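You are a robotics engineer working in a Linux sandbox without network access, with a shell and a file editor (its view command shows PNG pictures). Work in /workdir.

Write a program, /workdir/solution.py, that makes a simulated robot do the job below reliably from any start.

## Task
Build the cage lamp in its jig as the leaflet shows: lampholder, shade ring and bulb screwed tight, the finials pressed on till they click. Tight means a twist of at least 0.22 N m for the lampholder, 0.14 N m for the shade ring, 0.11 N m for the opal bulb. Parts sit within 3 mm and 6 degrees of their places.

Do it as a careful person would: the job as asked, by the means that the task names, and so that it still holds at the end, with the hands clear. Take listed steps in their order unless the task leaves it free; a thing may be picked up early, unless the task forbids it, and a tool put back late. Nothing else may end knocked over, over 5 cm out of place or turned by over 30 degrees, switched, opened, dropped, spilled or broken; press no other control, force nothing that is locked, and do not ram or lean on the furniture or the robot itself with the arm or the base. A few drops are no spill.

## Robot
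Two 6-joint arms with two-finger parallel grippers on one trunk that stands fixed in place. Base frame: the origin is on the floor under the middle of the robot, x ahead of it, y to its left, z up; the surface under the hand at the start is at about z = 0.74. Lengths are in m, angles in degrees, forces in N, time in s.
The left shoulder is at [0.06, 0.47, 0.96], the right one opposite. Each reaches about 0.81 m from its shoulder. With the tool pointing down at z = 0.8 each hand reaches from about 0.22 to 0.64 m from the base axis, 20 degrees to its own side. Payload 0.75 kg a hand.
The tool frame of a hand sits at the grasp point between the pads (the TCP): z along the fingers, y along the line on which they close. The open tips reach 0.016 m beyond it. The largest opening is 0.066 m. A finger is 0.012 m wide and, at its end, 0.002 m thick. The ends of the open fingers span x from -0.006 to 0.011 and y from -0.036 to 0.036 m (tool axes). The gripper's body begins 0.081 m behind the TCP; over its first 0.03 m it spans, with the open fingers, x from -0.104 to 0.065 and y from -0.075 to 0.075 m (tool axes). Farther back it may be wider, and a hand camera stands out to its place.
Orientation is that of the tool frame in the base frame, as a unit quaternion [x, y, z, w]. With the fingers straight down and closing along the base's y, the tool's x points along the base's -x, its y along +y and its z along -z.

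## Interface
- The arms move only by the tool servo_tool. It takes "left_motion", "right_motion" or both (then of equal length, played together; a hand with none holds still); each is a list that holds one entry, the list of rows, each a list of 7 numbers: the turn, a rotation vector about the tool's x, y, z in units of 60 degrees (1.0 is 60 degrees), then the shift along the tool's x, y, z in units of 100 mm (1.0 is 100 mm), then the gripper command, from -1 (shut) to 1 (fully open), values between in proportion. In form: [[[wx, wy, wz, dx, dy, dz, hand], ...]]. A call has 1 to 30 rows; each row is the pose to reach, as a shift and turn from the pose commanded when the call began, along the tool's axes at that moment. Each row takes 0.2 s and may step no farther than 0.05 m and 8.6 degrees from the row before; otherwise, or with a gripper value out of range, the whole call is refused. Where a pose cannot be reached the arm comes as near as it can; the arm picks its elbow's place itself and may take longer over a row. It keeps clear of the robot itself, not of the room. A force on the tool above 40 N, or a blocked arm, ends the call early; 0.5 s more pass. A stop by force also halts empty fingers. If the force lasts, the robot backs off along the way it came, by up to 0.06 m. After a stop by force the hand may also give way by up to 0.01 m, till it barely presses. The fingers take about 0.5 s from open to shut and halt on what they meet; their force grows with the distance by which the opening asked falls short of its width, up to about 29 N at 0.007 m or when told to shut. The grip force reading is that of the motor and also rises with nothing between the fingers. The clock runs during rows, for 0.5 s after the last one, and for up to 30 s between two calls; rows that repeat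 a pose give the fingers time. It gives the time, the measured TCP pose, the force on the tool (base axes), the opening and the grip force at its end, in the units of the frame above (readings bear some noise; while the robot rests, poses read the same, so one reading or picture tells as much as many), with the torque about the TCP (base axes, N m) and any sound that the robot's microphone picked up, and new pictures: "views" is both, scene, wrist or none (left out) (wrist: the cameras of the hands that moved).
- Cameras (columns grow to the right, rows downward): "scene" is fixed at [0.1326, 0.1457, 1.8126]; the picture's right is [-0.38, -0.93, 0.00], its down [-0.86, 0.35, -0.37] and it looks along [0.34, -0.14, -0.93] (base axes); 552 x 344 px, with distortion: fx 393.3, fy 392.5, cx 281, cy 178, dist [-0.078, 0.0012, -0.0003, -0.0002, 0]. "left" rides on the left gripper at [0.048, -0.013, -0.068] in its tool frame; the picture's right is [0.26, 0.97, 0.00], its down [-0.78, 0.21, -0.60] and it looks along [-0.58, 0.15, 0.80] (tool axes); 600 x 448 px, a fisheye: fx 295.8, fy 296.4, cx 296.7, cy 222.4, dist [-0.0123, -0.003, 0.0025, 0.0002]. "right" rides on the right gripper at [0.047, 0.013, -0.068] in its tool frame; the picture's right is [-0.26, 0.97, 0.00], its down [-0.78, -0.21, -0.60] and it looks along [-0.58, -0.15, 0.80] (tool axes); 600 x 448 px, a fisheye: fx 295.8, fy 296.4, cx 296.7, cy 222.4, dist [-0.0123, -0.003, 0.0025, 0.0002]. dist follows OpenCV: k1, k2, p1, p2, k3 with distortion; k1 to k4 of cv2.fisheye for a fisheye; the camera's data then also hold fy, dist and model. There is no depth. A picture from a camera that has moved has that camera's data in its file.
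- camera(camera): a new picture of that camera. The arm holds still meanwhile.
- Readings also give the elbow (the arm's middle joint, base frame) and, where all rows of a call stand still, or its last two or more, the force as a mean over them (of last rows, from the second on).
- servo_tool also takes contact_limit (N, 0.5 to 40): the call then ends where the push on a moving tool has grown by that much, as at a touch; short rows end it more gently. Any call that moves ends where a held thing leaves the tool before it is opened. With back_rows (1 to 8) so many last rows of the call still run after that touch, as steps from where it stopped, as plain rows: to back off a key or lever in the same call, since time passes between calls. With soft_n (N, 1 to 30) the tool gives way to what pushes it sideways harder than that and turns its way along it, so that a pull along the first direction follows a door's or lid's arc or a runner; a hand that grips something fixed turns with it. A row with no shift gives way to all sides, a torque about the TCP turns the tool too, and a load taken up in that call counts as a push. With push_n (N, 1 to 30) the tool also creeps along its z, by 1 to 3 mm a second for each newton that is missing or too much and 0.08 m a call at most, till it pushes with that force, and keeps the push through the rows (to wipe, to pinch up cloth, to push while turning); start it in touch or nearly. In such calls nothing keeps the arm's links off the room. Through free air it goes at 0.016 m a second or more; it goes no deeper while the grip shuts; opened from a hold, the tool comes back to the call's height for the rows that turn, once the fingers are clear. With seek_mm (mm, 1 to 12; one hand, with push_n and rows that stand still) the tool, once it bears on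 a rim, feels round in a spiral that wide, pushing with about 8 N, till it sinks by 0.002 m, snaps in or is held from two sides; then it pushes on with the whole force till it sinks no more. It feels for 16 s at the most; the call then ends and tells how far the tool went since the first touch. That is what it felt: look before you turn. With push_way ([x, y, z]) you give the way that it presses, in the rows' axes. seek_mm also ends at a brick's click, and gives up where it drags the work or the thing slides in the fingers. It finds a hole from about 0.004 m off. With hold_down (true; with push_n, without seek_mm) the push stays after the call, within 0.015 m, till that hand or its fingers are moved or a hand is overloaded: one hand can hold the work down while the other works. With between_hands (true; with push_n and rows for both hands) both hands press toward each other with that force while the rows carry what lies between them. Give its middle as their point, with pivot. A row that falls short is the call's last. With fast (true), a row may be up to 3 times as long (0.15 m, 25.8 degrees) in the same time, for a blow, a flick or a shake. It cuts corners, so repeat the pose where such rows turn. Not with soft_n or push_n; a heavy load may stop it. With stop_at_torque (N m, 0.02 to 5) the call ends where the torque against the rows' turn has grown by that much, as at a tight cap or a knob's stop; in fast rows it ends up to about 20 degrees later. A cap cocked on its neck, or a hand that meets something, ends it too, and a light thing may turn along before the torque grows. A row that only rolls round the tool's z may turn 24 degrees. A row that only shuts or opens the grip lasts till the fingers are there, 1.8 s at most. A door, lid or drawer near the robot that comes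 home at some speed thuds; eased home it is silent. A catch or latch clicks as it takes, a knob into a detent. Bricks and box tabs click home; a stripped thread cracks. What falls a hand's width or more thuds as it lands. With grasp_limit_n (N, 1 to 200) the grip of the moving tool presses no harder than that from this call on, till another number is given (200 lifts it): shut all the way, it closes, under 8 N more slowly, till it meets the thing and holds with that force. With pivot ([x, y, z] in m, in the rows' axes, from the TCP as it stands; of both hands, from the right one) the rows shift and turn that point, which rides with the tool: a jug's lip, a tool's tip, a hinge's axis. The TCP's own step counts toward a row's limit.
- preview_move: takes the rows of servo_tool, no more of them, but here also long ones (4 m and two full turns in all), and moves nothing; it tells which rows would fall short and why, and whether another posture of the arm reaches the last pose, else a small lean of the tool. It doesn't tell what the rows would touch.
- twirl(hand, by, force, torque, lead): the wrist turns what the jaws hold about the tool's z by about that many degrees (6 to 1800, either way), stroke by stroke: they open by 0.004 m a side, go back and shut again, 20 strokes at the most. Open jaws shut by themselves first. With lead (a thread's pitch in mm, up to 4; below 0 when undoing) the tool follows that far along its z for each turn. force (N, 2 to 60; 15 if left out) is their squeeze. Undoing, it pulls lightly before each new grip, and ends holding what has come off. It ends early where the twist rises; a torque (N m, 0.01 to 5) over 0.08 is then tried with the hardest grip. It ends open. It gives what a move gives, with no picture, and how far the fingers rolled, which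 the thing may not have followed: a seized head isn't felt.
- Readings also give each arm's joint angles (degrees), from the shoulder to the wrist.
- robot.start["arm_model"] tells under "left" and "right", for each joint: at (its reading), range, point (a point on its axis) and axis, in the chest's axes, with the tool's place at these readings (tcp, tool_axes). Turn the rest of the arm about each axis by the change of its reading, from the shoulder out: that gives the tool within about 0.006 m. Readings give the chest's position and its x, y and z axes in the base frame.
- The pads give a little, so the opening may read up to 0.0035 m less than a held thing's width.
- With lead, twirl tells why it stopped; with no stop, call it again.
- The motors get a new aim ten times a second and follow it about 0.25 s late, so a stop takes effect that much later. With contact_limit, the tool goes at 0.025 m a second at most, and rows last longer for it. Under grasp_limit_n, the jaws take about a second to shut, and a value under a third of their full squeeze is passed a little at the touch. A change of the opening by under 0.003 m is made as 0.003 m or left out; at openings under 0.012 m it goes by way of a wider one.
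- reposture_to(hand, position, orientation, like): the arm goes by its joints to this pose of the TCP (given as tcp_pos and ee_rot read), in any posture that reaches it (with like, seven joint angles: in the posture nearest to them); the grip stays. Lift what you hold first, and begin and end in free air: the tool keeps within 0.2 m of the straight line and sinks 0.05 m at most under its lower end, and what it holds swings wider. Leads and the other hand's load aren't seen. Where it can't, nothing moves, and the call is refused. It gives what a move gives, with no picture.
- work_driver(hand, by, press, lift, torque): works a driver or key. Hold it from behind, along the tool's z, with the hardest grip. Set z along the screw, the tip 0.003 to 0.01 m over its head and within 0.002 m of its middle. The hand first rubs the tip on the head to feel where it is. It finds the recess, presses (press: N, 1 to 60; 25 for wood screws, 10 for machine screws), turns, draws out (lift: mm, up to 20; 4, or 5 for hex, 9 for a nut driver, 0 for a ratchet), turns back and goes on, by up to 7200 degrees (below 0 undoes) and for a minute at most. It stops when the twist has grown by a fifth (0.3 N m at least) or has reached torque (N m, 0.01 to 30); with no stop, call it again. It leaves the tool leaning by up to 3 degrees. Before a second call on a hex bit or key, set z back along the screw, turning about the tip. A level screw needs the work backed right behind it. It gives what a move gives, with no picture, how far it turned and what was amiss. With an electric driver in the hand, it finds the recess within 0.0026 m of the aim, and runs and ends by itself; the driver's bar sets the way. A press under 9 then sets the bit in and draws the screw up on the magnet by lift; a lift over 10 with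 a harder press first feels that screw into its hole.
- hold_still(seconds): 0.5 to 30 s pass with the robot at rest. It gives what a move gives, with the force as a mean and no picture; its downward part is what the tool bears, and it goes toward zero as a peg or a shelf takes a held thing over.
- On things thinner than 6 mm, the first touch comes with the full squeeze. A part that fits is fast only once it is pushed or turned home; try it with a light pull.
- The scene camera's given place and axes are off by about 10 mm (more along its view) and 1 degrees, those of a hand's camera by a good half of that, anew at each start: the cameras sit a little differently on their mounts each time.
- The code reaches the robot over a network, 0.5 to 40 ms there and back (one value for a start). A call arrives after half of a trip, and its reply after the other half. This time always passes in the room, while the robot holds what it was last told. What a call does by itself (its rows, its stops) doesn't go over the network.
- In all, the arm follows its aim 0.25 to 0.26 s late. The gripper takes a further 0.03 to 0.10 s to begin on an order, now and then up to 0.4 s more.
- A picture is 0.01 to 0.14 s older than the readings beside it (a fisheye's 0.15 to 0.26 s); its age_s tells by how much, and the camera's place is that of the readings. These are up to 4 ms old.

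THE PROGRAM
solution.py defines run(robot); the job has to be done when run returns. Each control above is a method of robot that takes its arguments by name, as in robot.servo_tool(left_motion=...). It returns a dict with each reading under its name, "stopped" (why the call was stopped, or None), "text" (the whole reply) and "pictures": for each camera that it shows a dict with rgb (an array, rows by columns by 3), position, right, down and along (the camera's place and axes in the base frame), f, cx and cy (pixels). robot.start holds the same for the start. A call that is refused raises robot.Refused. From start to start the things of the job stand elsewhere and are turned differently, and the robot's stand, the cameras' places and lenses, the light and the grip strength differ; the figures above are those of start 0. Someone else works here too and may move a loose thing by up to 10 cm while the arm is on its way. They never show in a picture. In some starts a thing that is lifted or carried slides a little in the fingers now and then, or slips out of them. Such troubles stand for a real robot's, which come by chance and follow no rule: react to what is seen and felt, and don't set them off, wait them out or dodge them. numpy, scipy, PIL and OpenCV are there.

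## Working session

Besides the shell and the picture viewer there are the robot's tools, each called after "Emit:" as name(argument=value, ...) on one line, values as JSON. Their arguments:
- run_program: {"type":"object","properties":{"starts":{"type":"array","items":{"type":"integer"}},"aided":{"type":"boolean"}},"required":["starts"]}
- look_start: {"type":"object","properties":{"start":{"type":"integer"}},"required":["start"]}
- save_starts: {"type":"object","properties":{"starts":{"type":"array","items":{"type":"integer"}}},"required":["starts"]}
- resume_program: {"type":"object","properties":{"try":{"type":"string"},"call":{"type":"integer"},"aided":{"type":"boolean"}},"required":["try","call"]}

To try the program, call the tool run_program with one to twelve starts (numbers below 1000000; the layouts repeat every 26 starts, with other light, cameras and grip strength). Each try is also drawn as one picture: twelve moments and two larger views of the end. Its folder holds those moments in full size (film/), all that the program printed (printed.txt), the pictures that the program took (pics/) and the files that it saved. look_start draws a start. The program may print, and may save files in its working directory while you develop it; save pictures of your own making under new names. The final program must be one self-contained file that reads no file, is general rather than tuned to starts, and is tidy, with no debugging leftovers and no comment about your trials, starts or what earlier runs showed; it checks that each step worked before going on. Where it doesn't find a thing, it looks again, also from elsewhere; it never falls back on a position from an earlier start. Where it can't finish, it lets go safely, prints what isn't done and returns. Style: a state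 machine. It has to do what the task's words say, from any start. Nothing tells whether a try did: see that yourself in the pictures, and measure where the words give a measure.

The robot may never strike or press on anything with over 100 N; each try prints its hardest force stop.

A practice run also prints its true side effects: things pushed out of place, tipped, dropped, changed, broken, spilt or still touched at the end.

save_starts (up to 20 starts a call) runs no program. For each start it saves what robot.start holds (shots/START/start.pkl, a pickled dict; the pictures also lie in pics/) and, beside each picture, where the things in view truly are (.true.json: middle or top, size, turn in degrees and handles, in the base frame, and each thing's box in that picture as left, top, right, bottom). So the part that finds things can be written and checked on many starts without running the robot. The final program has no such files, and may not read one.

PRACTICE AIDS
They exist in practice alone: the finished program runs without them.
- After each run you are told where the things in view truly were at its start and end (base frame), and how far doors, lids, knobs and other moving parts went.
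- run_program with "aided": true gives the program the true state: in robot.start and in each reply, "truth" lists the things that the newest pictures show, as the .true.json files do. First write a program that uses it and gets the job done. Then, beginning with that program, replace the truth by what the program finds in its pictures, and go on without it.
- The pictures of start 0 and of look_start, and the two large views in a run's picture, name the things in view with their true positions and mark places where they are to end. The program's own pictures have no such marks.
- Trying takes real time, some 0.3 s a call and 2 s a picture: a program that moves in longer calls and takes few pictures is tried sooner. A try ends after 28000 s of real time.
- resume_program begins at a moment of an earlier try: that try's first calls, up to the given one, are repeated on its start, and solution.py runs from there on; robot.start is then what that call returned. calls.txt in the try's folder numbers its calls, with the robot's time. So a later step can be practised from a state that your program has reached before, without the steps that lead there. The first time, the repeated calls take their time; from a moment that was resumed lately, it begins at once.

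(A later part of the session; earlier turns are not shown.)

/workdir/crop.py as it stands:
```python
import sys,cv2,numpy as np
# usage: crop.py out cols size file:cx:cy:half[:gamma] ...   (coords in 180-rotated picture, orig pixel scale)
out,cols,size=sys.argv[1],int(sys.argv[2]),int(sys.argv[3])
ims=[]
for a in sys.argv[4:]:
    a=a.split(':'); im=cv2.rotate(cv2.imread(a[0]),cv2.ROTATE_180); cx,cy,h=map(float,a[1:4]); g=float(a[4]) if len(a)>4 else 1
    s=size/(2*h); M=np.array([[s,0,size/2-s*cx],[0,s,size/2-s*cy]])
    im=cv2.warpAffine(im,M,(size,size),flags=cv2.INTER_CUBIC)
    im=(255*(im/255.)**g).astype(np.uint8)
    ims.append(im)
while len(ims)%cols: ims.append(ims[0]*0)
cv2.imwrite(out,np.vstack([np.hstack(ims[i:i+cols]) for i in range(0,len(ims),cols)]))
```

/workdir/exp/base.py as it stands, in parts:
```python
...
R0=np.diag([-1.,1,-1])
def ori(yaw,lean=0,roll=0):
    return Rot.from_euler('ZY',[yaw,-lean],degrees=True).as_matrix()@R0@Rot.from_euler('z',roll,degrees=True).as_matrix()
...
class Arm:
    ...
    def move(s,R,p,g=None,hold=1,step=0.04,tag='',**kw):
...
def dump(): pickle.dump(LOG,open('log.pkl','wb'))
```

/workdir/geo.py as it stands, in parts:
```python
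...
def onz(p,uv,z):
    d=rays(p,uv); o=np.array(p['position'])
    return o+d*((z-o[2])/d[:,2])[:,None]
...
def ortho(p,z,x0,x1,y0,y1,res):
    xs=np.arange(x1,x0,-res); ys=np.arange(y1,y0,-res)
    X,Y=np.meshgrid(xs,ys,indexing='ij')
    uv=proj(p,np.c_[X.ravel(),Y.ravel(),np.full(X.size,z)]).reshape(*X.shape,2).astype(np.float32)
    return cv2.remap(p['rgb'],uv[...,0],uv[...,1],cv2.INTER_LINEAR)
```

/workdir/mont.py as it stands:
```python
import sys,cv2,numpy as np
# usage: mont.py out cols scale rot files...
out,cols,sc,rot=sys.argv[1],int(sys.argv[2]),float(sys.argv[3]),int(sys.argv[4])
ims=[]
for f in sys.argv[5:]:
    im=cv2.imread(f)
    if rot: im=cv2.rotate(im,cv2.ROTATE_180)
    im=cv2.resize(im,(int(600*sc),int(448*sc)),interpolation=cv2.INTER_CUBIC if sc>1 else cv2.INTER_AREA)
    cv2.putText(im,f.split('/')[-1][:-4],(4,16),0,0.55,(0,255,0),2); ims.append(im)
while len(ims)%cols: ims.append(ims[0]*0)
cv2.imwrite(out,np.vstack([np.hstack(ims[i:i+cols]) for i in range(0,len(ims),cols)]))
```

View /workdir/v/a.png

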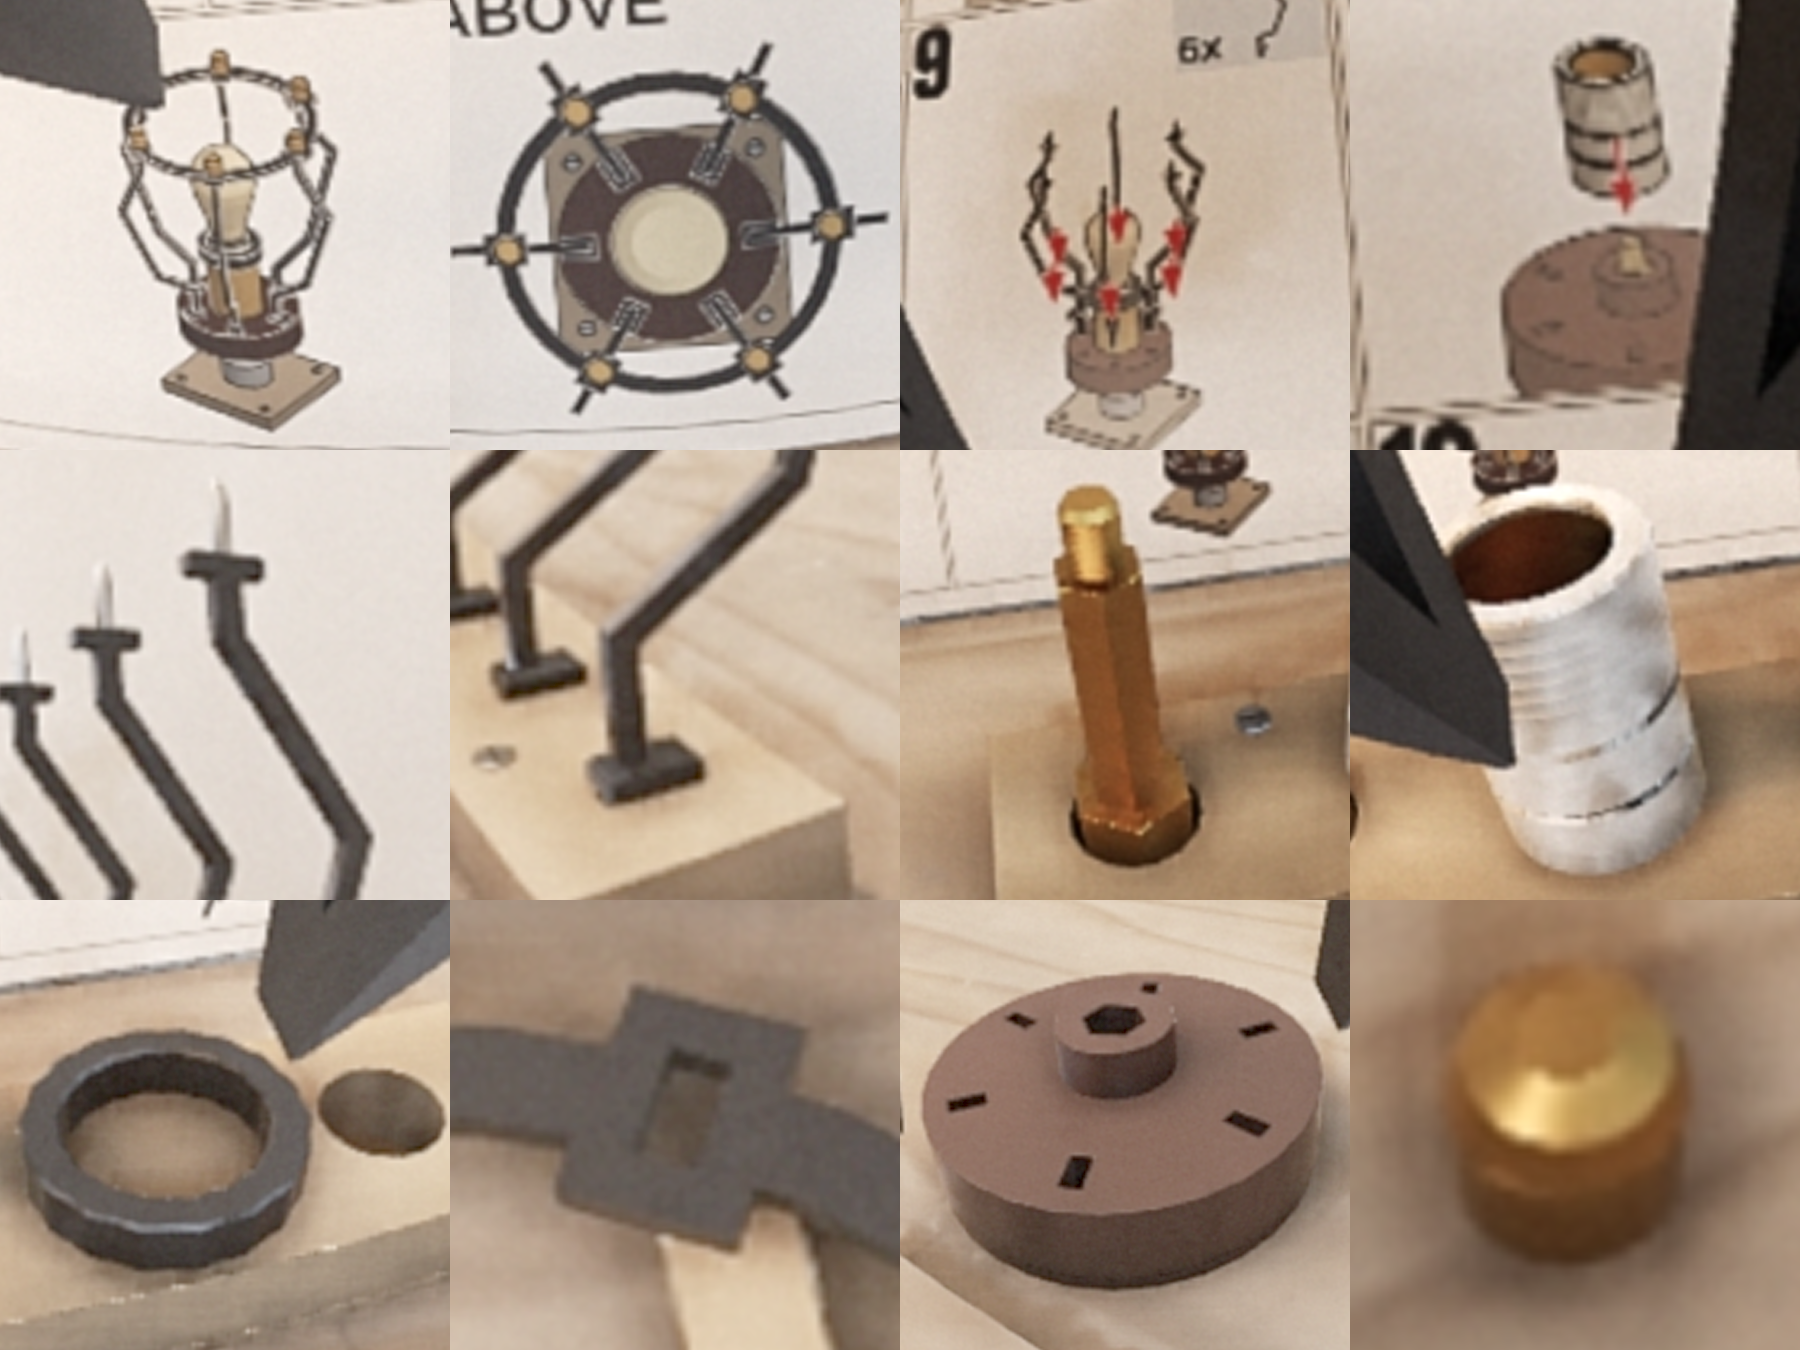

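```bash
cd /workdir
python3 -c "
from geo import *
L=pickle.load(open('runs/003_start0/log.pkl','rb'))
L=[o for o in L if o.get('tag')=='look']
ims=[]
for k in [3,5,7,8,11,16]:
    o=L[k]; p=o['pictures'][o['side']]
    c=onz(p,[[300,224]],0.74)[0]
    im=ortho(p,0.74,c[0]-0.2,c[0]+0.2,c[1]-0.2,c[1]+0.2,0.0008)[:500,:500]
    g=np.log(im.astype(np.float32)[...,2]+10); h=cv2.GaussianBlur(g,(0,0),1)-cv2.GaussianBlur(g,(0,0),6)
    ims.append(np.clip(128+h*1500,0,255).astype(np.uint8))
cv2.imwrite('v/a.png',np.vstack([np.hstack(ims[:3]),np.hstack(ims[3:])]))
"
```

```text
(no output)
```

View /workdir/v/a.png

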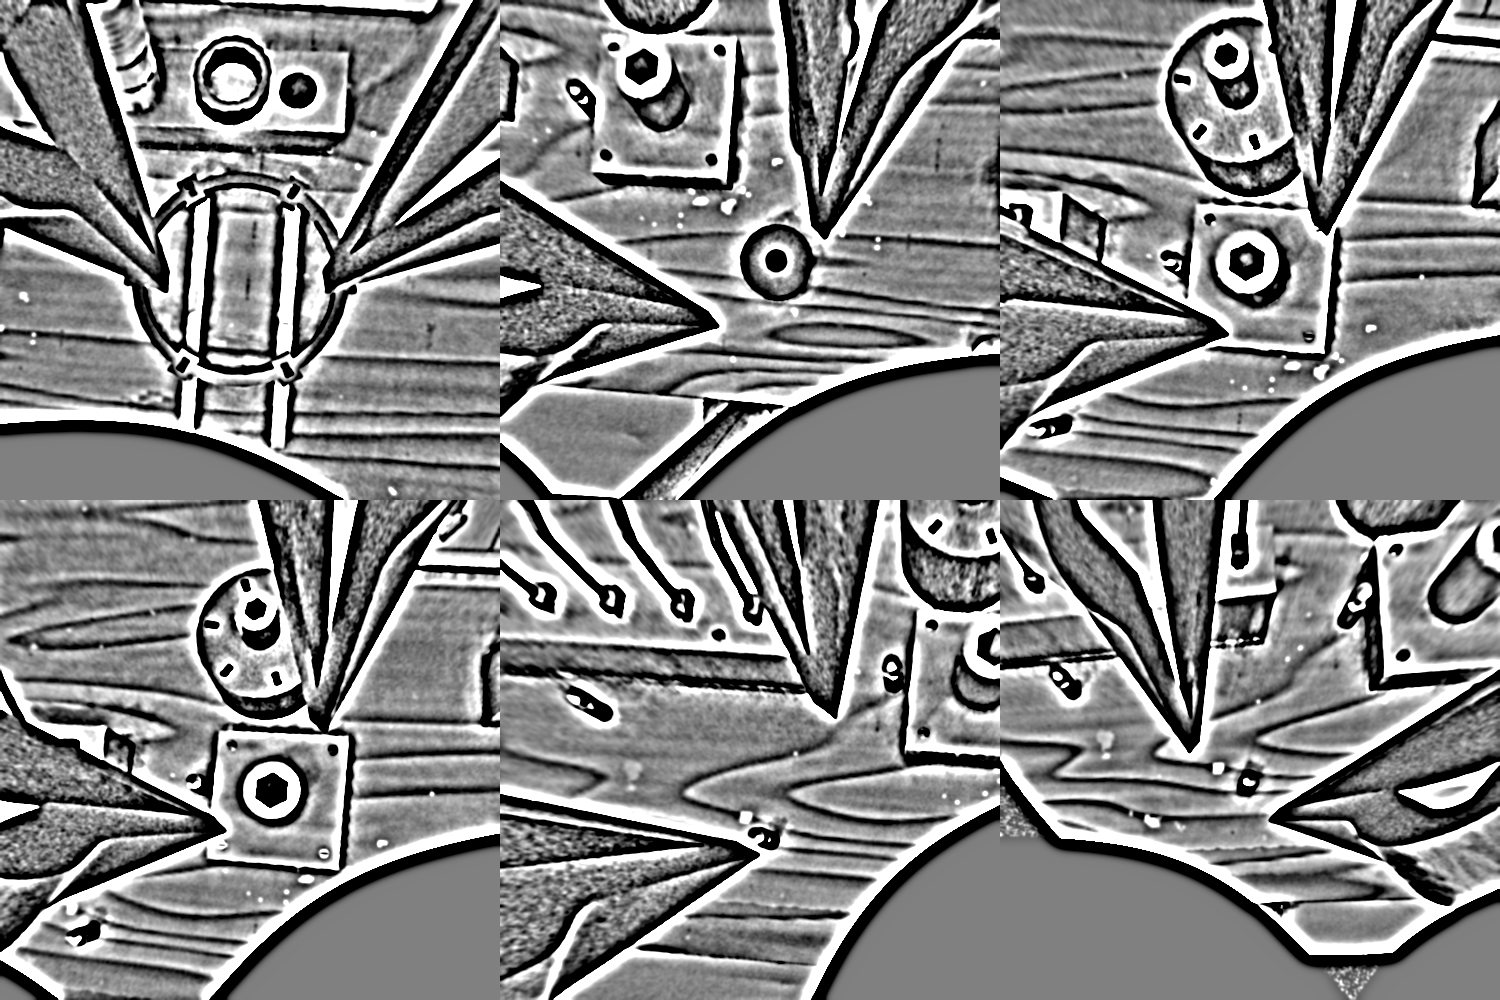

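```bash
cd /workdir; cat >> exp/base.py <<'E'
def rz(a): c,s=np.cos(a),np.sin(a); return np.array([[c,-s,0],[s,c,0],[0,0,1.]])
def ry(a): c,s=np.cos(a),np.sin(a); return np.array([[c,0,s],[0,1,0],[-s,0,c]])
SG={'right':1,'left':-1}
def fk(side,q):
    s=SG[side]; p=np.array([0.06,-0.47*s,0.96]); R=rz(s*q[0])@ry(q[1]); p=p+R@[0.06,0,0.3]; R=R@ry(q[2]); p=p+R@[0,0,0.3]
    R=R@rz(s*q[3])@ry(q[4])@rz(s*q[5]); return R,p+R@[0,0,0.2]
def ik(side,R,p):
    s=SG[side]; w=np.array(p)-0.2*R[:,2]-[0.06,-0.47*s,0.96]; a=np.hypot(0.06,0.3); d=np.linalg.norm(w); off=np.arctan2(0.06,0.3)
    c=(d*d-a*a-0.09)/(2*a*0.3)
    if abs(c)>1: return None
    e=np.arccos(c); h=np.arctan2(w[1],w[0]); t=np.arctan2(np.hypot(w[0],w[1]),w[2])-np.arctan2(0.3*np.sin(e),a+0.3*c)
    q2=t-off; q4=e+off; M=(rz(h)@ry(q2+q4)).T@R
    return np.array([s*h,q2,q4,s*np.arctan2(M[1,2],M[0,2]),np.arccos(M[2,2]),s*np.arctan2(M[2,1],-M[2,0])])
E
cat > exp/e2.py <<'E'
BODY=np.array([[x,y,z] for x in(-0.104,0.065) for y in(-0.075,0.075) for z in(-0.081,-0.111)]+[[0,0.036,0.016],[0,-0.036,0.016]])
def poses(side,n,rng,z0):
    out=[]; s=SG[side]
    while len(out)<n:
        p=np.array([rng.uniform(0.28,0.56),-s*rng.uniform(-0.05,0.42),rng.uniform(z0,z0+0.12)])
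        h=np.degrees(np.arctan2(p[1]+0.47*s,p[0]-0.06))
        R=ori(h+rng.uniform(-40,40),rng.uniform(-25,35),rng.uniform(-110,110))
        q=ik(side,R,p)
        if q is None: continue
        q=np.degrees(q)
        if q[2]<35 or q[1]>62 or abs(q[3])>70 or not 25<q[4]<118 or abs(q[5])>160: continue
        B=BODY@R.T+p
        if B[:,2].min()<z0-0.025 or B[:,0].max()>0.66: continue
        if side=='right' and B[:,1].max()>0.08: continue
        al=R@[-0.58,-0.15*s,0.8]
        if al[2]>-0.6: continue
        c=p+R@[0.047,0,-0.068]; g=c+al*(0.74-c[2])/al[2]
        if g[0]<0.33 or g[0]>0.75 or abs(g[1])>0.5: continue
        out.append((R,p,q))
    res=[out.pop(0)]
    while out:
        k=int(np.argmin([np.abs(o[2]-res[-1][2]).sum() for o in out])); res.append(out.pop(k))
    return res
def run(robot):
    r=Arm(robot,'right'); l=Arm(robot,'left'); rng=np.random.default_rng(1)
    try:
        l.move(ori(-10),[0.28,0.45,1.08])
        for R,p,q in poses('right',40,rng,0.89): r.move(R,p,hold=3,views='wrist',tag='cal')
        P=np.array([0.42,-0.12,0.88]); R=ori(40,5)
        for d,dy,dl in [((0.03,-0.03,0),0,0),((-0.03,0.03,0),0,0),((0,0,0.04),0,0),((0,0,-0.03),0,0),((0,0,0),15,0),((0,0,0),-15,0),((0,0,0),0,12),((0,0,0),0,-12)]:
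            r.move(ori(40+dy,5+dl),P+d); r.move(R,P,hold=3,views='wrist',tag='back')
        for g in (0.5,0,-0.5,-1,1): r.move(R,P,g,hold=6,views='wrist',tag='fing')
        r.move(ori(10),[0.28,-0.45,1.05])
        for R,p,q in poses('left',30,rng,1.0): l.move(R,p,hold=3,views='wrist',tag='cal')
        l.move(ori(-40),[0.36,0.1,1.02])
        for p,yaw,lean in [((0.38,0.0,0.86),-50,10),((0.33,0.1,0.84),-30,0),((0.33,0.25,0.84),-10,0),((0.35,0.35,0.84),0,10),((0.36,0.2,0.86),-70,0)]:
            l.move(ori(yaw,lean),p,hold=3,views='wrist',tag='cal')
        for g in (0.5,0,-0.5,-1,1): l.move(None,l.p,g,hold=6,views='wrist',tag='fing')
    finally: dump()
E
cat exp/base.py exp/e2.py > solution.py; python3 -c "
from solution import *
L=pickle.load(open('runs/003_start0/log.pkl','rb'))
for o in L[2:30:4]:
    s=o['side']; q=np.radians(np.delete(o[s+'_joint angles'],2)); R,p=fk(s,q); Rm=Rot.from_quat(o[s+'_ee_rot']).as_matrix()
    print(((p-o[s+'_tcp_pos'])*1e3).round(1),Rot.from_matrix(R@Rm.T).as_rotvec(degrees=True).round(2),(np.degrees(ik(s,Rm,o[s+'_tcp_pos']))-np.degrees(q)).round(2))
rng=np.random.default_rng(1); print(len(poses('right',40,rng,0.89)),len(poses('left',30,rng,1.0)))
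"
```

```text
[ 0.9 -0.  -0.4] [ 0.01  0.02 -0.02] [ 0.06 -0.17  0.15 -0.04  0.02  0.05]
[ 0.3  0.2 -1. ] [-0.04  0.01  0.03] [-0.02 -0.14  0.06  0.03  0.06  0.01]
[ 0.5 -0.3  0.2] [-0.06 -0.03  0.09] [ 0.03 -0.08  0.17  0.01 -0.08  0.12]
[0.9 0.3 0.1] [ 0.05 -0.02 -0.02] [ 0.02 -0.12  0.23 -0.08 -0.07  0.05]
[-0.3  0.3 -0.5] [0.   0.02 0.02] [-0.04 -0.06 -0.01 -0.03  0.05 -0.01]
[0.2 0.6 0. ] [-0.   -0.06  0.04] [-0.05 -0.09  0.17  0.06 -0.03 -0.03]
[ 0.2  0.3 -0.4] [ 0.09  0.02 -0.12] [ 0.01 -0.08  0.02  0.08  0.04  0.1 ]
40 30
```

Emit:
run_program(starts=[0], aided=true)

```text
start 0: the program ran to its end; ended at 211 s after 104 calls; force stops 0; side effects: none; picture: runs/004_start0/film.png
truly, at the start (base frame, m): cord grip middle [0.575, -0.245, 0.793], turned -90.0 degrees; lamp collar middle [0.352, -0.149, 0.748], turned -90.0 degrees; slotted hub middle [0.595, -0.029, 0.76], turned -97.0 degrees; brass sleeve middle [0.465, -0.171, 0.765], turned 20.0 degrees; cage rib middle [0.523, 0.365, 0.847], turned 0.0 degrees; cage rib middle [0.523, 0.315, 0.847], turned 0.0 degrees; cage rib middle [0.523, 0.265, 0.847], turned 0.0 degrees; cage rib middle [0.523, 0.215, 0.847], turned 0.0 degrees; cage rib middle [0.523, 0.165, 0.847], turned 0.0 degrees; cage rib middle [0.523, 0.115, 0.847], turned 0.0 degrees; cage hoop middle [0.436, -0.397, 0.754], turned -88.0 degrees; lampholder middle [0.574, -0.31, 0.792], turned -89.0 degrees; shade ring middle [0.574, -0.382, 0.77], turned -95.0 degrees; opal bulb middle [0.284, -0.355, 0.762], turned 76.0 degrees; brass finial middle [0.34, 0.111, 0.748], turned 136.0 degrees; brass finial middle [0.465, 0.426, 0.748], turned 118.0 degrees
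truly, at the end (base frame, m): cord grip middle [0.575, -0.245, 0.793], turned -90.0 degrees; lamp collar middle [0.352, -0.149, 0.748], turned -90.0 degrees; slotted hub middle [0.595, -0.029, 0.76], turned -97.0 degrees; brass sleeve middle [0.465, -0.171, 0.765], turned 20.0 degrees; cage rib middle [0.523, 0.365, 0.847], turned 0.0 degrees; cage rib middle [0.523, 0.315, 0.847], turned 0.0 degrees; cage rib middle [0.523, 0.265, 0.847], turned 0.0 degrees; cage rib middle [0.523, 0.215, 0.847], turned 0.0 degrees; cage rib middle [0.523, 0.165, 0.847], turned 0.0 degrees; cage rib middle [0.523, 0.115, 0.847], turned 0.0 degrees; cage hoop middle [0.436, -0.397, 0.754], turned -88.0 degrees; lampholder middle [0.574, -0.31, 0.792], turned -89.0 degrees; shade ring middle [0.574, -0.382, 0.77], turned -95.0 degrees; opal bulb middle [0.284, -0.355, 0.762], turned 76.0 degrees; brass finial middle [0.34, 0.111, 0.748], turned 136.0 degrees; brass finial middle [0.465, 0.426, 0.748], turned 118.0 degrees
cmd [0.31  0.026 1.084] err mm [-2.2  0.8 -1. ] deg [ 0.2  0.2 -0.2] q [63.1, 23.9, 0.0, 53.2, -6.1, 91.7, 10.0] F [-6.7, 11.1, -7.2]
cal left t 174.6 cmd [0.401 0.367 1.1  ] err mm [ 1.4 -1.3 -5.6] deg [-0.2  0.8  0. ] q [17.3, -0.4, 0.0, 83.9, -0.6, 95.8, -15.7] F [5.8, -2.7, 0.1]
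cal left t 177.2 cmd [0.344 0.313 1.085] err mm [-1.3  1.  -0.2] deg [-0.5 -0.   0.5] q [24.5, 2.5, 0.0, 83.9, 7.6, 108.1, -53.1] F [-8.5, 3.0, -5.2]
cal left t 179.3 cmd [0.371 0.394 1.116] err mm [-1.3  0.8 -1.2] deg [-0.5  0.3 -0.2] q [6.1, 4.9, 0.0, 76.4, 13.6, 117.6, -36.0] F [-4.8, -0.2, -1.3]
cal left t 181.6 cmd [0.354 0.404 1.048] err mm [ 0.7 -0.6 -2.4] deg [-0.5  0.7  0.5] q [12.1, -10.6, 0.0, 104.6, 0.9, 86.1, -71.6] F [9.1, -1.2, 3.1]
cal left t 186.3 cmd [0.381 0.349 1.041] err mm [ 1.   0.1 -1.9] deg [-0.7  0.5 -0.2] q [12.4, -18.3, 0.0, 117.6, 17.0, 56.8, 57.9] F [8.3, -1.2, 1.8]
 left t 189.5 cmd [0.36 0.1  1.02] err mm [-2.1  1.5  0.8] deg [-0.3 -0.   0.2] q [51.0, 23.3, 0.0, 65.1, 0.2, 91.4, 11.1] F [-8.1, 8.9, -4.6]
cal left t 191.6 cmd [0.38 0.   0.86] err mm [-0.7  2.4  1.2] deg [0.3 0.4 0.5] q [56.0, 42.2, 0.0, 64.0, -1.1, 64.4, 6.8] F [-7.6, 9.9, 0.8]
cal left t 193.3 cmd [0.33 0.1  0.84] err mm [-0.4 -0.2 -7.5] deg [ 0.7  0.3 -0.3] q [54.0, 30.7, 0.0, 90.5, -0.2, 59.6, 23.7] F [5.1, -8.5, -2.9]
cal left t 195.3 cmd [0.33 0.25 0.84] err mm [ 0.  -1.5 -2.6] deg [ 0.2  0.8 -0.1] q [39.1, 13.6, 0.0, 118.3, 0.6, 48.9, 28.6] F [6.5, -6.0, -3.4]
cal left t 197.0 cmd [0.35 0.35 0.84] err mm [-0.2 -4.  -2.3] deg [-0.1  0.6 -0. ] q [25.7, 4.3, 0.0, 133.0, -7.0, 34.5, 31.0] F [7.3, -3.5, -3.8]
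cal left t 199.9 cmd [0.36 0.2  0.86] err mm [-0.6  0.8  1.3] deg [-0.2  0.1  0.3] q [41.8, 18.5, 0.0, 104.8, 0.3, 56.6, -28.1] F [-3.3, 2.8, 0.9]
fing left t 202.1 cmd [0.36 0.2  0.86] err mm [-0.6  0.1  1.5] deg [-0.1 -0.2 -0. ] q [42.0, 18.5, 0.0, 104.8, 0.0, 56.5, -28.1] F [-1.6, 1.8, 0.8]
fing left t 204.2 cmd [0.36 0.2  0.86] err mm [-1.3  0.   1.2] deg [-0.2  0.1 -0. ] q [42.0, 18.5, 0.0, 104.7, 0.3, 56.8, -28.2] F [-6.2, 4.9, 0.4]
fing left t 206.4 cmd [0.36 0.2  0.86] err mm [-1.1 -0.2  1.2] deg [-0.3  0.  -0. ] q [42.0, 18.6, 0.0, 104.7, 0.3, 56.7, -28.2] F [-3.6, 2.4, 1.8]
fing left t 208.3 cmd [0.36 0.2  0.86] err mm [-1.  -0.5  1.2] deg [-0.3  0.   0.1] q [42.0, 18.6, 0.0, 104.7, 0.3, 56.7, -28.2] F [-1.2, 0.6, 1.6]
fing left t 210.8 cmd [0.36 0.2  0.86] err mm [-0.4  0.   1.1] deg [-0.2 -0.1  0.1] q [42.0, 18.6, 0.0, 104.7, 0.1, 56.6, -28.0] F [-1.3, 1.4, 1.0]
```

```bash
cd /workdir; cat > ba.py <<'E'
import numpy as np, cv2, pickle, sys, time
from scipy.spatial.transform import Rotation as Rot
import scipy.sparse as sp, scipy.sparse.linalg as spl
ZT=0.74; RES=0.00125; X0,Y0=0.18,-0.72; NX,NY=560,1060
class Pic:
    def __init__(s,p):
        s.p=p; s.R=np.array([p['right'],p['down'],p['along']]).T; u,_,vt=np.linalg.svd(s.R); s.R=u@vt; s.o=np.array(p['position'],float)
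        s.R0,s.o0=s.R.copy(),s.o.copy()
        rgb=p['rgb'].astype(np.float32); b=cv2.GaussianBlur(rgb,(0,0),1.2)
        v=b[...,0]; ref=np.percentile(v,75)
        ok=(v>0.6*ref)
        s.ok=cv2.erode(ok.astype(np.uint8),np.ones((7,7))).astype(np.float32)
        s.g=np.log(rgb[...,2]*0.5+rgb[...,1]*0.5+10)
    def proj(s,X):
        p=s.p; c=(X-s.o)@s.R; r=np.hypot(c[...,0],c[...,1])+1e-12; t=np.arctan2(r,c[...,2]); k=p['dist']; t2=t*t
        td=t*(1+t2*(k[0]+t2*(k[1]+t2*(k[2]+t2*k[3]))))/r
        return np.stack([p['f']*td*c[...,0]+p['cx'],p['fy']*td*c[...,1]+p['cy']],-1)
    def ortho(s):
        uv=s.proj(GRID).astype(np.float32)
        d=np.linalg.norm(GRID-s.o,axis=-1); foot=d*d/(s.o[2]-ZT)/296
        g=cv2.remap(s.g,uv[...,0],uv[...,1],cv2.INTER_LINEAR); m=((cv2.remap(s.ok,uv[...,0],uv[...,1],cv2.INTER_LINEAR)>0.99)&(foot<0.0026)).astype(np.float32)
        h=cv2.GaussianBlur(g*m,(0,0),1.0)/(cv2.GaussianBlur(m,(0,0),1.0)+1e-6)-cv2.GaussianBlur(g*m,(0,0),4)/(cv2.GaussianBlur(m,(0,0),4)+1e-6)
        s.h=(np.tanh(h/0.04)*m).astype(np.float32); s.m=m; s.foot=foot
        s.full=cv2.erode(m,np.ones((2*HW+1,2*HW+1)),borderValue=0)>0
GRID=np.stack(np.meshgrid(X0+RES*np.arange(NX),Y0+RES*np.arange(NY),[ZT],indexing='ij'),-1)[:,:,0].astype(np.float32)
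HW=12
def match(a,b,rad,step):
    both=a.full&b.full; out=[]
    I,J=np.nonzero(both[::step,::step])
    if len(I)<12: return None
    for i,j in zip(I*step,J*step):
        if min(i,j,NX-1-i,NY-1-j)<HW+rad: continue
        t=a.h[i-HW:i+HW+1,j-HW:j+HW+1]
        c=cv2.matchTemplate(b.h[i-HW-rad:i+HW+rad+1,j-HW-rad:j+HW+rad+1],t,cv2.TM_CCOEFF_NORMED)
        _,v,_,(x,y)=cv2.minMaxLoc(c)
        if v<0.72 or min(x,y)==0 or max(x,y)==2*rad: continue
        n=c[y-1:y+2,x-1:x+2]; g=np.array([n[2,1]-n[0,1],n[1,2]-n[1,0]])/2
        hxy=-(n[2,2]+n[0,0]-n[0,2]-n[2,0])/4; H=np.array([[2*v-n[0,1]-n[2,1],hxy],[hxy,2*v-n[1,0]-n[1,2]]])
        w,V=np.linalg.eigh(H)
        if w[0]<=0.002: continue
        d=np.linalg.solve(H,g)
        if np.abs(d).max()>1.2: continue
        w[0]=max(w[0]-0.01,1e-4)
        W=(V*np.sqrt(w/(1.02-v)))@V.T
        out.append(np.r_[i,j,i+y-rad+d[0],j+x-rad+d[1],W.ravel()])
    if len(out)<6: return None
    out=np.array(out); P=lambda ij:np.c_[X0+RES*ij[:,0],Y0+RES*ij[:,1],np.full(len(ij),ZT)]
    return (P(out[:,:2])-a.o)@a.R,(P(out[:,2:4])-b.o)@b.R,out[:,4:].reshape(-1,2,2)/RES
def hit(R,o,r):
    d=np.einsum('nij,nj->ni',R,r); t=(ZT-o[:,2])/d[:,2]; v=d*t[:,None]
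    A=np.zeros((len(d),2,3)); A[:,0,0]=A[:,1,1]=1; A[:,:,2]=-d[:,:2]/d[:,2:]
    J=np.concatenate([A,np.cross(v[:,None,:],A)],2)
    return (o+v)[:,:2],J
def solve(P,M,scale,its=8,sp_=0.02,sr=0.1):
    I=np.concatenate([np.full(len(m[0]),k[0]) for k,m in M.items()]); Jx=np.concatenate([np.full(len(m[0]),k[1]) for k,m in M.items()])
    ra,rb,W=[np.concatenate([m[k] for m in M.values()]) for k in range(3)]; n=len(P)
    for it in range(its):
        R=np.array([p.R for p in P]); o=np.array([p.o for p in P])
        xa,Ja=hit(R[I],o[I],ra); xb,Jb=hit(R[Jx],o[Jx],rb)
        r=np.einsum('nij,nj->ni',W,xa-xb); e=np.linalg.norm(r,axis=1); sc=scale*max(1,4*0.6**it); w=1/(1+(e/sc)**2)
        Ja=W@Ja; Jb=-W@Jb
        Ja[:,:,2]-=r/(2*(o[I,2]-ZT))[:,None]; Jb[:,:,2]-=r/(2*(o[Jx,2]-ZT))[:,None]
        Jm=np.concatenate([Ja,Jb],2)*w[:,None,None]/scale; cols=np.concatenate([I[:,None]*6+np.arange(6),Jx[:,None]*6+np.arange(6)],1)
        A=sp.csr_matrix((Jm.ravel(),np.repeat(cols[:,None],2,1).ravel(),np.arange(0,Jm.size+1,12)),shape=(2*len(r),6*n))
        H=(A.T@A).toarray(); g=A.T@(r*w[:,None]/scale).ravel(); Hd=H.copy()
        pw=np.tile([1/sp_**2]*3+[1/sr**2]*3,n); pr=np.concatenate([np.r_[p.o-p.o0,Rot.from_matrix(p.R@p.R0.T).as_rotvec()] for p in P])
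        d=-np.linalg.solve(H+np.diag(pw),g+pw*pr).reshape(n,6)
        for p,x in zip(P,d): p.o=p.o+x[:3]; p.R=Rot.from_rotvec(x[3:]).as_matrix()@p.R
    for k,p in enumerate(P):
        p.n=int(((e<scale)&((I==k)|(Jx==k))).sum()); p.H=Hd[6*k:6*k+6,6*k:6*k+6]
    print('matches',len(e),'median',np.median(e).round(3),'inl',(e<scale).mean().round(2),'min n',min(p.n for p in P),flush=True)
    return Hd
def adjust(P,sched=((24,16,2.0),(10,14,0.8),(4,12,0.4),(3,12,0.3))):
    for rad,step,scale in sched:
        for p in P: p.ortho()
        M={}; t=time.time()
        for i,a in enumerate(P):
            ov=np.array([(a.full[::8,::8]&b.full[::8,::8]).sum() for b in P]); ov[i]=0
            cand=[j for j in np.argsort(-ov)[:40] if ov[j]>40]
            for j in (cand if len(cand)<14 else np.random.choice(cand,14,replace=False)):
                if (j,i) in M: continue
                m=match(a,P[j],rad,step)
                if m is not None: M[i,j]=m
        print(len(M),time.time()-t); H=solve(P,M,scale,12)
    return H
if __name__=='__main__':
    L=[o for o in pickle.load(open(sys.argv[1]+'/log.pkl','rb')) if o['pictures']]
    P=[Pic(o['pictures'][o['side']]) for o in L]
    H=adjust(P)
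    pickle.dump(([(p.R,p.o,p.n,p.H) for p in P],H),open(sys.argv[1]+'/ba.pkl','wb'))
    for p in P: p.ortho()
    w=[p.m/p.foot**2 for p in P]; mp=sum(p.h*x for p,x in zip(P,w))/(sum(w)+1e-6)
    cv2.imwrite('v/a.png',np.clip(128+mp[::-1,::-1]*200,0,255).astype(np.uint8))
E
time python3 ba.py runs/004_start0
```

```text
1114 8.641855955123901
matches 53090 median 0.248 inl 0.96 min n 163
1119 30.898131370544434
matches 79934 median 0.162 inl 0.95 min n 374
1119 31.854425191879272
matches 107629 median 0.156 inl 0.89 min n 555
1114 27.677890300750732
matches 105590 median 0.153 inl 0.82 min n 318
real	2m14.869s
user	2m13.077s
sys	0m2.896s
```

View /workdir/v/a.png

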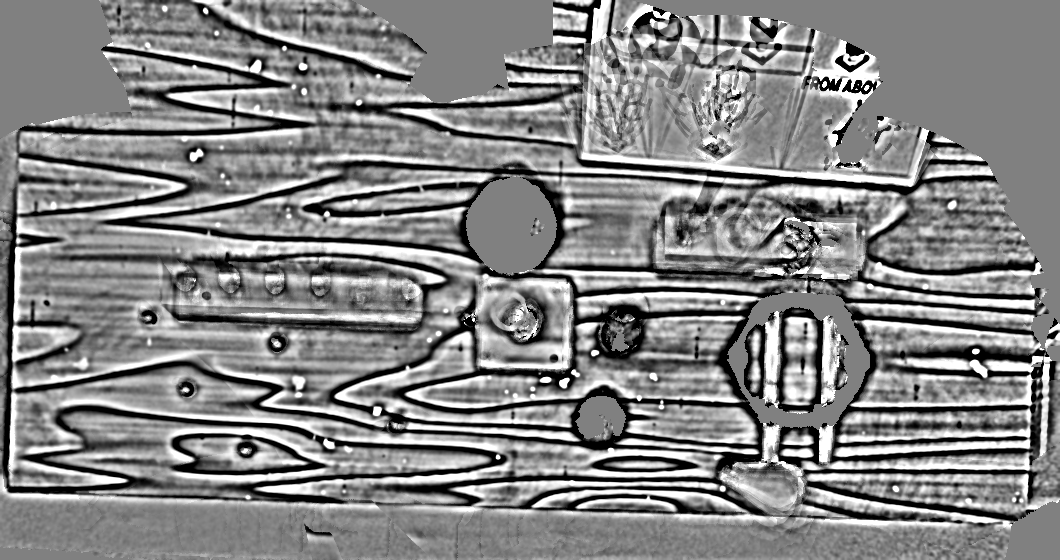

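```bash
cd /workdir; cat > kfit.py <<'E'
import sys,pickle,numpy as np
exec(open('exp/base.py').read())
from scipy.optimize import least_squares
np.set_printoptions(linewidth=200,suppress=True,precision=2)
run=sys.argv[1]
L=[o for o in pickle.load(open(run+'/log.pkl','rb')) if o['pictures']]
B,H=pickle.load(open(run+'/ba.pkl','rb'))
def chain(side,q):
    s=SG[side]; p=np.array([0.06,-0.47*s,0.96]); R=rz(s*q[0]); P=[p];A=[s*R[:,2]]
    P.append(p);A.append(R[:,1]); R=R@ry(q[1]); p=p+R@[0.06,0,0.3]; P.append(p);A.append(R[:,1]); R=R@ry(q[2]); p=p+R@[0,0,0.3]
    P.append(p);A.append(s*R[:,2]); R=R@rz(s*q[3]); P.append(p);A.append(R[:,1]); R=R@ry(q[4]); P.append(p);A.append(s*R[:,2]); R=R@rz(s*q[5])
    return np.array(P),np.array(A),R,p+R@[0,0,0.2]
def grav(side,q):
    P,A,R,t=chain(side,q)
    ms=[(0.8,(P[1]+P[2]*3)/4,2),(0.6,(P[2]+P[3])/2,3),(0.9,t-0.11*R[:,2]-0.005*R[:,0],6)]
    tau=np.zeros(6)
    for m,c,n in ms:
        for j in range(n): tau[j]+=A[j]@np.cross(c-P[j],[0,0,-9.81*m])
    return tau
D=[]
for o,b in zip(L,B):
    s=o['side']; p=o['pictures'][s]; Rc=np.array([p['right'],p['down'],p['along']]).T; u,_,vt=np.linalg.svd(Rc); Rc=u@vt
    Rm=Rot.from_quat(o[s+'_ee_rot']).as_matrix()
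    D.append(dict(side=s,Rc=Rc,oc=p['position'],Rm=Rm,pm=np.array(o[s+'_tcp_pos']),Rt=b[0],ot=b[1],tag=o['tag'],o=o))
MR={s:Rot.from_matrix([d['Rm'].T@d['Rc'] for d in D if d['side']==s]).mean().as_matrix() for s in SG}
MP={s:np.mean([d['Rm'].T@(d['oc']-d['pm']) for d in D if d['side']==s],0) for s in SG}
for d in D:
    d['Rm']=d['Rc']@MR[d['side']].T; d['q']=ik(d['side'],d['Rm'],d['pm']); d['tau']=grav(d['side'],d['q'])
def pred(x,d):
    s=d['side']; y=x[4:].reshape(2,-1)[0 if s=='right' else 1]
    q=d['q']+y[:6]+y[12:18]*d['tau']+y[18:24]*np.tanh(d['tau']/0.05)
    R,p=fk(s,q)
    Rc=R@Rot.from_rotvec(y[6:9]).as_matrix()@MR[s]; oc=p+R@(MP[s]+y[9:12])
    return Rc,oc
def res(x):
    out=[]; G=rz(x[2]); c=np.array([0.45,0,0.74])
    for d in D:
        Rc,oc=pred(x,d); ot=G@(d['ot']-c)*(1+x[3])+c+[x[0],x[1],0]
        out.append(np.r_[(ot-oc)*1e3,Rot.from_matrix(G@d['Rt']@Rc.T).as_rotvec(degrees=True)*4])
    return np.array(out)
if __name__=='__main__':
  for name,pri in [('off+mount',[.1]*6+[.1]*3+[.02]*3+[1e-7]*12),('+compl',[.1]*6+[.1]*3+[.02]*3+[.02]*6+[1e-7]*6),('+play',[.1]*6+[.1]*3+[.02]*3+[.02]*6+[1e-7]*3+[.02]*3)]:
    pr=np.array([1,1,1,1]+pri*2)
    r=least_squares(lambda z:np.r_[res(z*pr).ravel(),z],np.zeros(len(pr)),loss='soft_l1',f_scale=2); x=r.x*pr
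    e=res(x); print(name,'gauge',x[:4]*[1e3,1e3,57.3,100],'rms mm/deg',np.sqrt((e**2).mean(0))/[1,1,1,4,4,4])
    for y in x[4:].reshape(2,-1): print('  off',np.degrees(y[:6]),'mount',np.degrees(y[6:9]),y[9:12]*1e3,'compl',np.degrees(y[12:18]),'play',np.degrees(y[18:24]))
  for d,ee in zip(D,e):
    if d['tag']!='cal': print(d['side'],d['tag'],ee/[1,1,1,4,4,4])
  pickle.dump(x,open('x.pkl','wb'))
E
python3 kfit.py runs/004_start0
```

```text
off+mount gauge [-0.33  6.24  2.28  1.91] rms mm/deg [0.4  0.47 0.65 0.1  0.07 0.08]
  off [ 0.41 -0.04 -0.05  0.39 -1.45 -2.49] mount [-0.23  0.07 -2.28] [ 4.93 -1.5  -5.19] compl [ 0.  0. -0. -0. -0.  0.] play [-0. -0. -0. -0. -0.  0.]
  off [ 0.57  0.3  -0.11 -3.24  0.98  0.37] mount [ 0.06 -0.04 -0.31] [  2.95  -1.69 -12.58] compl [-0.  0. -0. -0.  0.  0.] play [-0.  0.  0. -0.  0. -0.]
+compl gauge [-0.47  6.29  2.29  1.94] rms mm/deg [0.39 0.45 0.66 0.09 0.06 0.08]
  off [ 0.42 -0.16  0.5   0.39 -1.44 -2.48] mount [-0.23  0.07 -2.28] [ 4.96 -1.5  -5.18] compl [ 0.    0.02 -0.16 -0.02  0.06  0.1 ] play [-0.  0. -0. -0.  0.  0.]
  off [ 0.58  0.16  0.05 -3.24  0.98  0.38] mount [ 0.05 -0.02 -0.32] [  3.01  -1.67 -12.59] compl [ 0.    0.02 -0.04 -0.48  0.04 -0.12] play [ 0. -0. -0. -0.  0. -0.]
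+play gauge [-0.47  6.3   2.29  1.93] rms mm/deg [0.39 0.45 0.66 0.09 0.06 0.08]
  off [ 0.42 -0.15  0.49  0.39 -1.45 -2.49] mount [-0.23  0.07 -2.28] [ 4.96 -1.51 -5.21] compl [ 0.    0.01 -0.15  0.09 -0.08  0.01] play [ 0.    0.   -0.   -0.02  0.03  0.09]
  off [ 0.58  0.15  0.05 -3.24  0.99  0.38] mount [ 0.05 -0.03 -0.32] [  3.01  -1.67 -12.55] compl [-0.    0.02 -0.04 -0.44  0.01 -0.01] play [ 0.   -0.    0.   -0.    0.01 -0.11]
right back [ 0.25 -0.02 -0.22 -0.05 -0.01 -0.05]
right back [ 0.25  0.12 -0.33 -0.05 -0.03 -0.06]
right back [ 0.1   0.14 -0.07 -0.03 -0.05 -0.04]
right back [ 0.18  0.14 -0.06 -0.06  0.01 -0.07]
right back [ 0.39 -0.21 -0.23 -0.04  0.02 -0.03]
right back [ 0.17  0.04 -0.1  -0.03 -0.01 -0.03]
right back [ 0.21  0.17  0.12 -0.08 -0.01 -0.06]
right back [ 0.31 -0.03 -0.09 -0.07 -0.01 -0.07]
right fing [ 0.19 -0.01  0.   -0.06 -0.03 -0.08]
right fing [ 0.23 -0.02 -0.1  -0.06 -0.03 -0.06]
right fing [ 0.21 -0.09 -0.04 -0.05 -0.01 -0.05]
right fing [ 0.29 -0.01 -0.09 -0.05 -0.   -0.05]
right fing [ 0.33 -0.04 -0.14 -0.05  0.   -0.05]
left fing [ 0.4   0.83 -0.39  0.07  0.02  0.2 ]
left fing [ 0.29  0.73 -0.34  0.07 -0.    0.2 ]
left fing [ 0.24  0.71 -0.33  0.05 -0.02  0.18]
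left fing [ 0.24  0.85 -0.42  0.03 -0.03  0.18]
left fing [ 0.39  0.56 -0.29  0.05  0.    0.21]
```

```bash
cd /workdir
python3 mont.py v/a.png 5 0.6 1 $(for i in 1 2 3 4 5 6 7 8 9 10 11 12 13 14 15 16 17 18 19 20; do echo shots/$i/pics/000_right.png; done)
python3 -c "
import pickle,numpy as np
for i in range(0,12):
    s=pickle.load(open(f'shots/{i}/start.pkl','rb')); p=s['pictures']['right']; q=s['pictures']['left']
    print(i,s['left_tcp_pos'],s['right_tcp_pos'],s['right_ee_rot'],s['right_width'],p['f'],p['cx'],p['cy'],p['dist'],q['f'],p['age_s'])
L=pickle.load(open('runs/004_start0/log.pkl','rb'))
for o in L[1:40:3]: print(o['right_ft_force'],o['right_torque'])
print([ (o['right_width']) for o in L if o['tag']=='fing'])
print(L[5]['truth'][0] if isinstance(L[5]['truth'],list) else L[5]['truth'])
"
```

```text
0 [0.3153, 0.1607, 1.0825] [0.3382, -0.0981, 0.9939] [-0.002, 1.0, -0.007, -0.005] 0.0659 295.8 296.7 222.4 [-0.0123 -0.003   0.0025  0.0002] 295.8 0.192
1 [0.3879, 0.2696, 1.0125] [0.2873, -0.017, 1.0412] [-0.003, 1.0, -0.007, -0.004] 0.066 295.8 296.7 222.4 [-0.0123 -0.003   0.0025  0.0002] 295.8 0.201
2 [0.3393, 0.0958, 1.0016] [0.3592, -0.2128, 1.0513] [-0.001, 1.0, -0.005, -0.005] 0.0659 295.8 296.7 222.4 [-0.0123 -0.003   0.0025  0.0002] 295.8 0.226
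3 [0.3748, 0.1839, 1.0047] [0.3225, -0.1431, 1.0115] [-0.002, 1.0, -0.004, -0.004] 0.066 295.8 296.7 222.4 [-0.0123 -0.003   0.0025  0.0002] 295.8 0.238
4 [0.2743, 0.0907, 1.0605] [0.3229, -0.1425, 1.0518] [-0.003, 1.0, -0.004, -0.004] 0.066 295.8 296.7 222.4 [-0.0123 -0.003   0.0025  0.0002] 295.8 0.202
5 [0.4615, 0.3397, 1.02] [0.2777, -0.0786, 1.078] [-0.002, 1.0, -0.007, -0.003] 0.066 295.8 296.7 222.4 [-0.0123 -0.003   0.0025  0.0002] 295.8 0.225
6 [0.3513, 0.0236, 0.9642] [0.3408, -0.2418, 1.0387] [0.0, 1.0, -0.004, -0.004] 0.0661 295.8 296.7 222.4 [-0.0123 -0.003   0.0025  0.0002] 295.8 0.221
7 [0.371, 0.6548, 0.9974] [0.3493, -0.2936, 1.02] [-0.001, 1.0, -0.003, -0.005] 0.066 295.8 296.7 222.4 [-0.0123 -0.003   0.0025  0.0002] 295.8 0.254
8 [0.2998, 0.1876, 1.0879] [0.335, -0.1066, 1.0097] [-0.002, 1.0, -0.005, -0.006] 0.066 295.8 296.7 222.4 [-0.0123 -0.003   0.0025  0.0002] 295.8 0.201
9 [0.3427, 0.0836, 1.0343] [0.3019, -0.1836, 1.0861] [-0.001, 1.0, -0.006, -0.004] 0.066 295.8 296.7 222.4 [-0.0123 -0.003   0.0025  0.0002] 295.8 0.227
10 [0.2723, 0.0973, 1.0699] [0.3816, -0.2439, 1.0055] [-0.001, 1.0, -0.004, -0.006] 0.066 295.8 296.7 222.4 [-0.0123 -0.003   0.0025  0.0002] 295.8 0.193
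11 [0.4025, 0.1071, 0.9644] [0.3669, -0.1982, 0.9958] [-0.001, 1.0, -0.005, -0.005] 0.066 295.8 296.7 222.4 [-0.0123 -0.003   0.0025  0.0002] 295.8 0.192
[-0.1, -0.4, 3.9] [0.02, 0.28, -0.11]
[-6.4, -2.2, 0.0] [0.11, 0.0, -0.06]
[-11.9, -5.7, -3.2] [0.02, -0.27, 0.0]
[6.0, 0.7, -2.2] [0.16, -0.26, 0.01]
[-0.2, 0.3, -4.9] [-0.02, 0.22, -0.03]
[-7.5, -7.2, -2.7] [0.26, -0.11, -0.03]
[-6.5, -11.5, -2.7] [0.2, 0.02, -0.04]
[9.4, 11.7, -0.2] [0.14, -0.21, 0.01]
[6.8, 9.9, -0.8] [0.13, 0.01, -0.05]
[-9.0, -4.6, -2.9] [0.01, -0.32, 0.05]
[5.2, 6.3, -2.5] [0.28, -0.09, -0.03]
[6.8, 1.1, -3.3] [-0.13, -0.28, -0.05]
[-4.6, -3.8, -1.0] [-0.09, 0.0, 0.02]
[0.0499, 0.033, 0.017, 0.0, 0.0658, 0.0658, 0.0658, 0.0658, 0.0658, 0.0658]
{'name': 'cord grip', 'centre': [0.575, -0.245, 0.793], 'size': [0.022, 0.025, 0.098], 'yaw': -90.0, 'tilt': 0, 'foot_top_z': [0.744, 0.842]}
```

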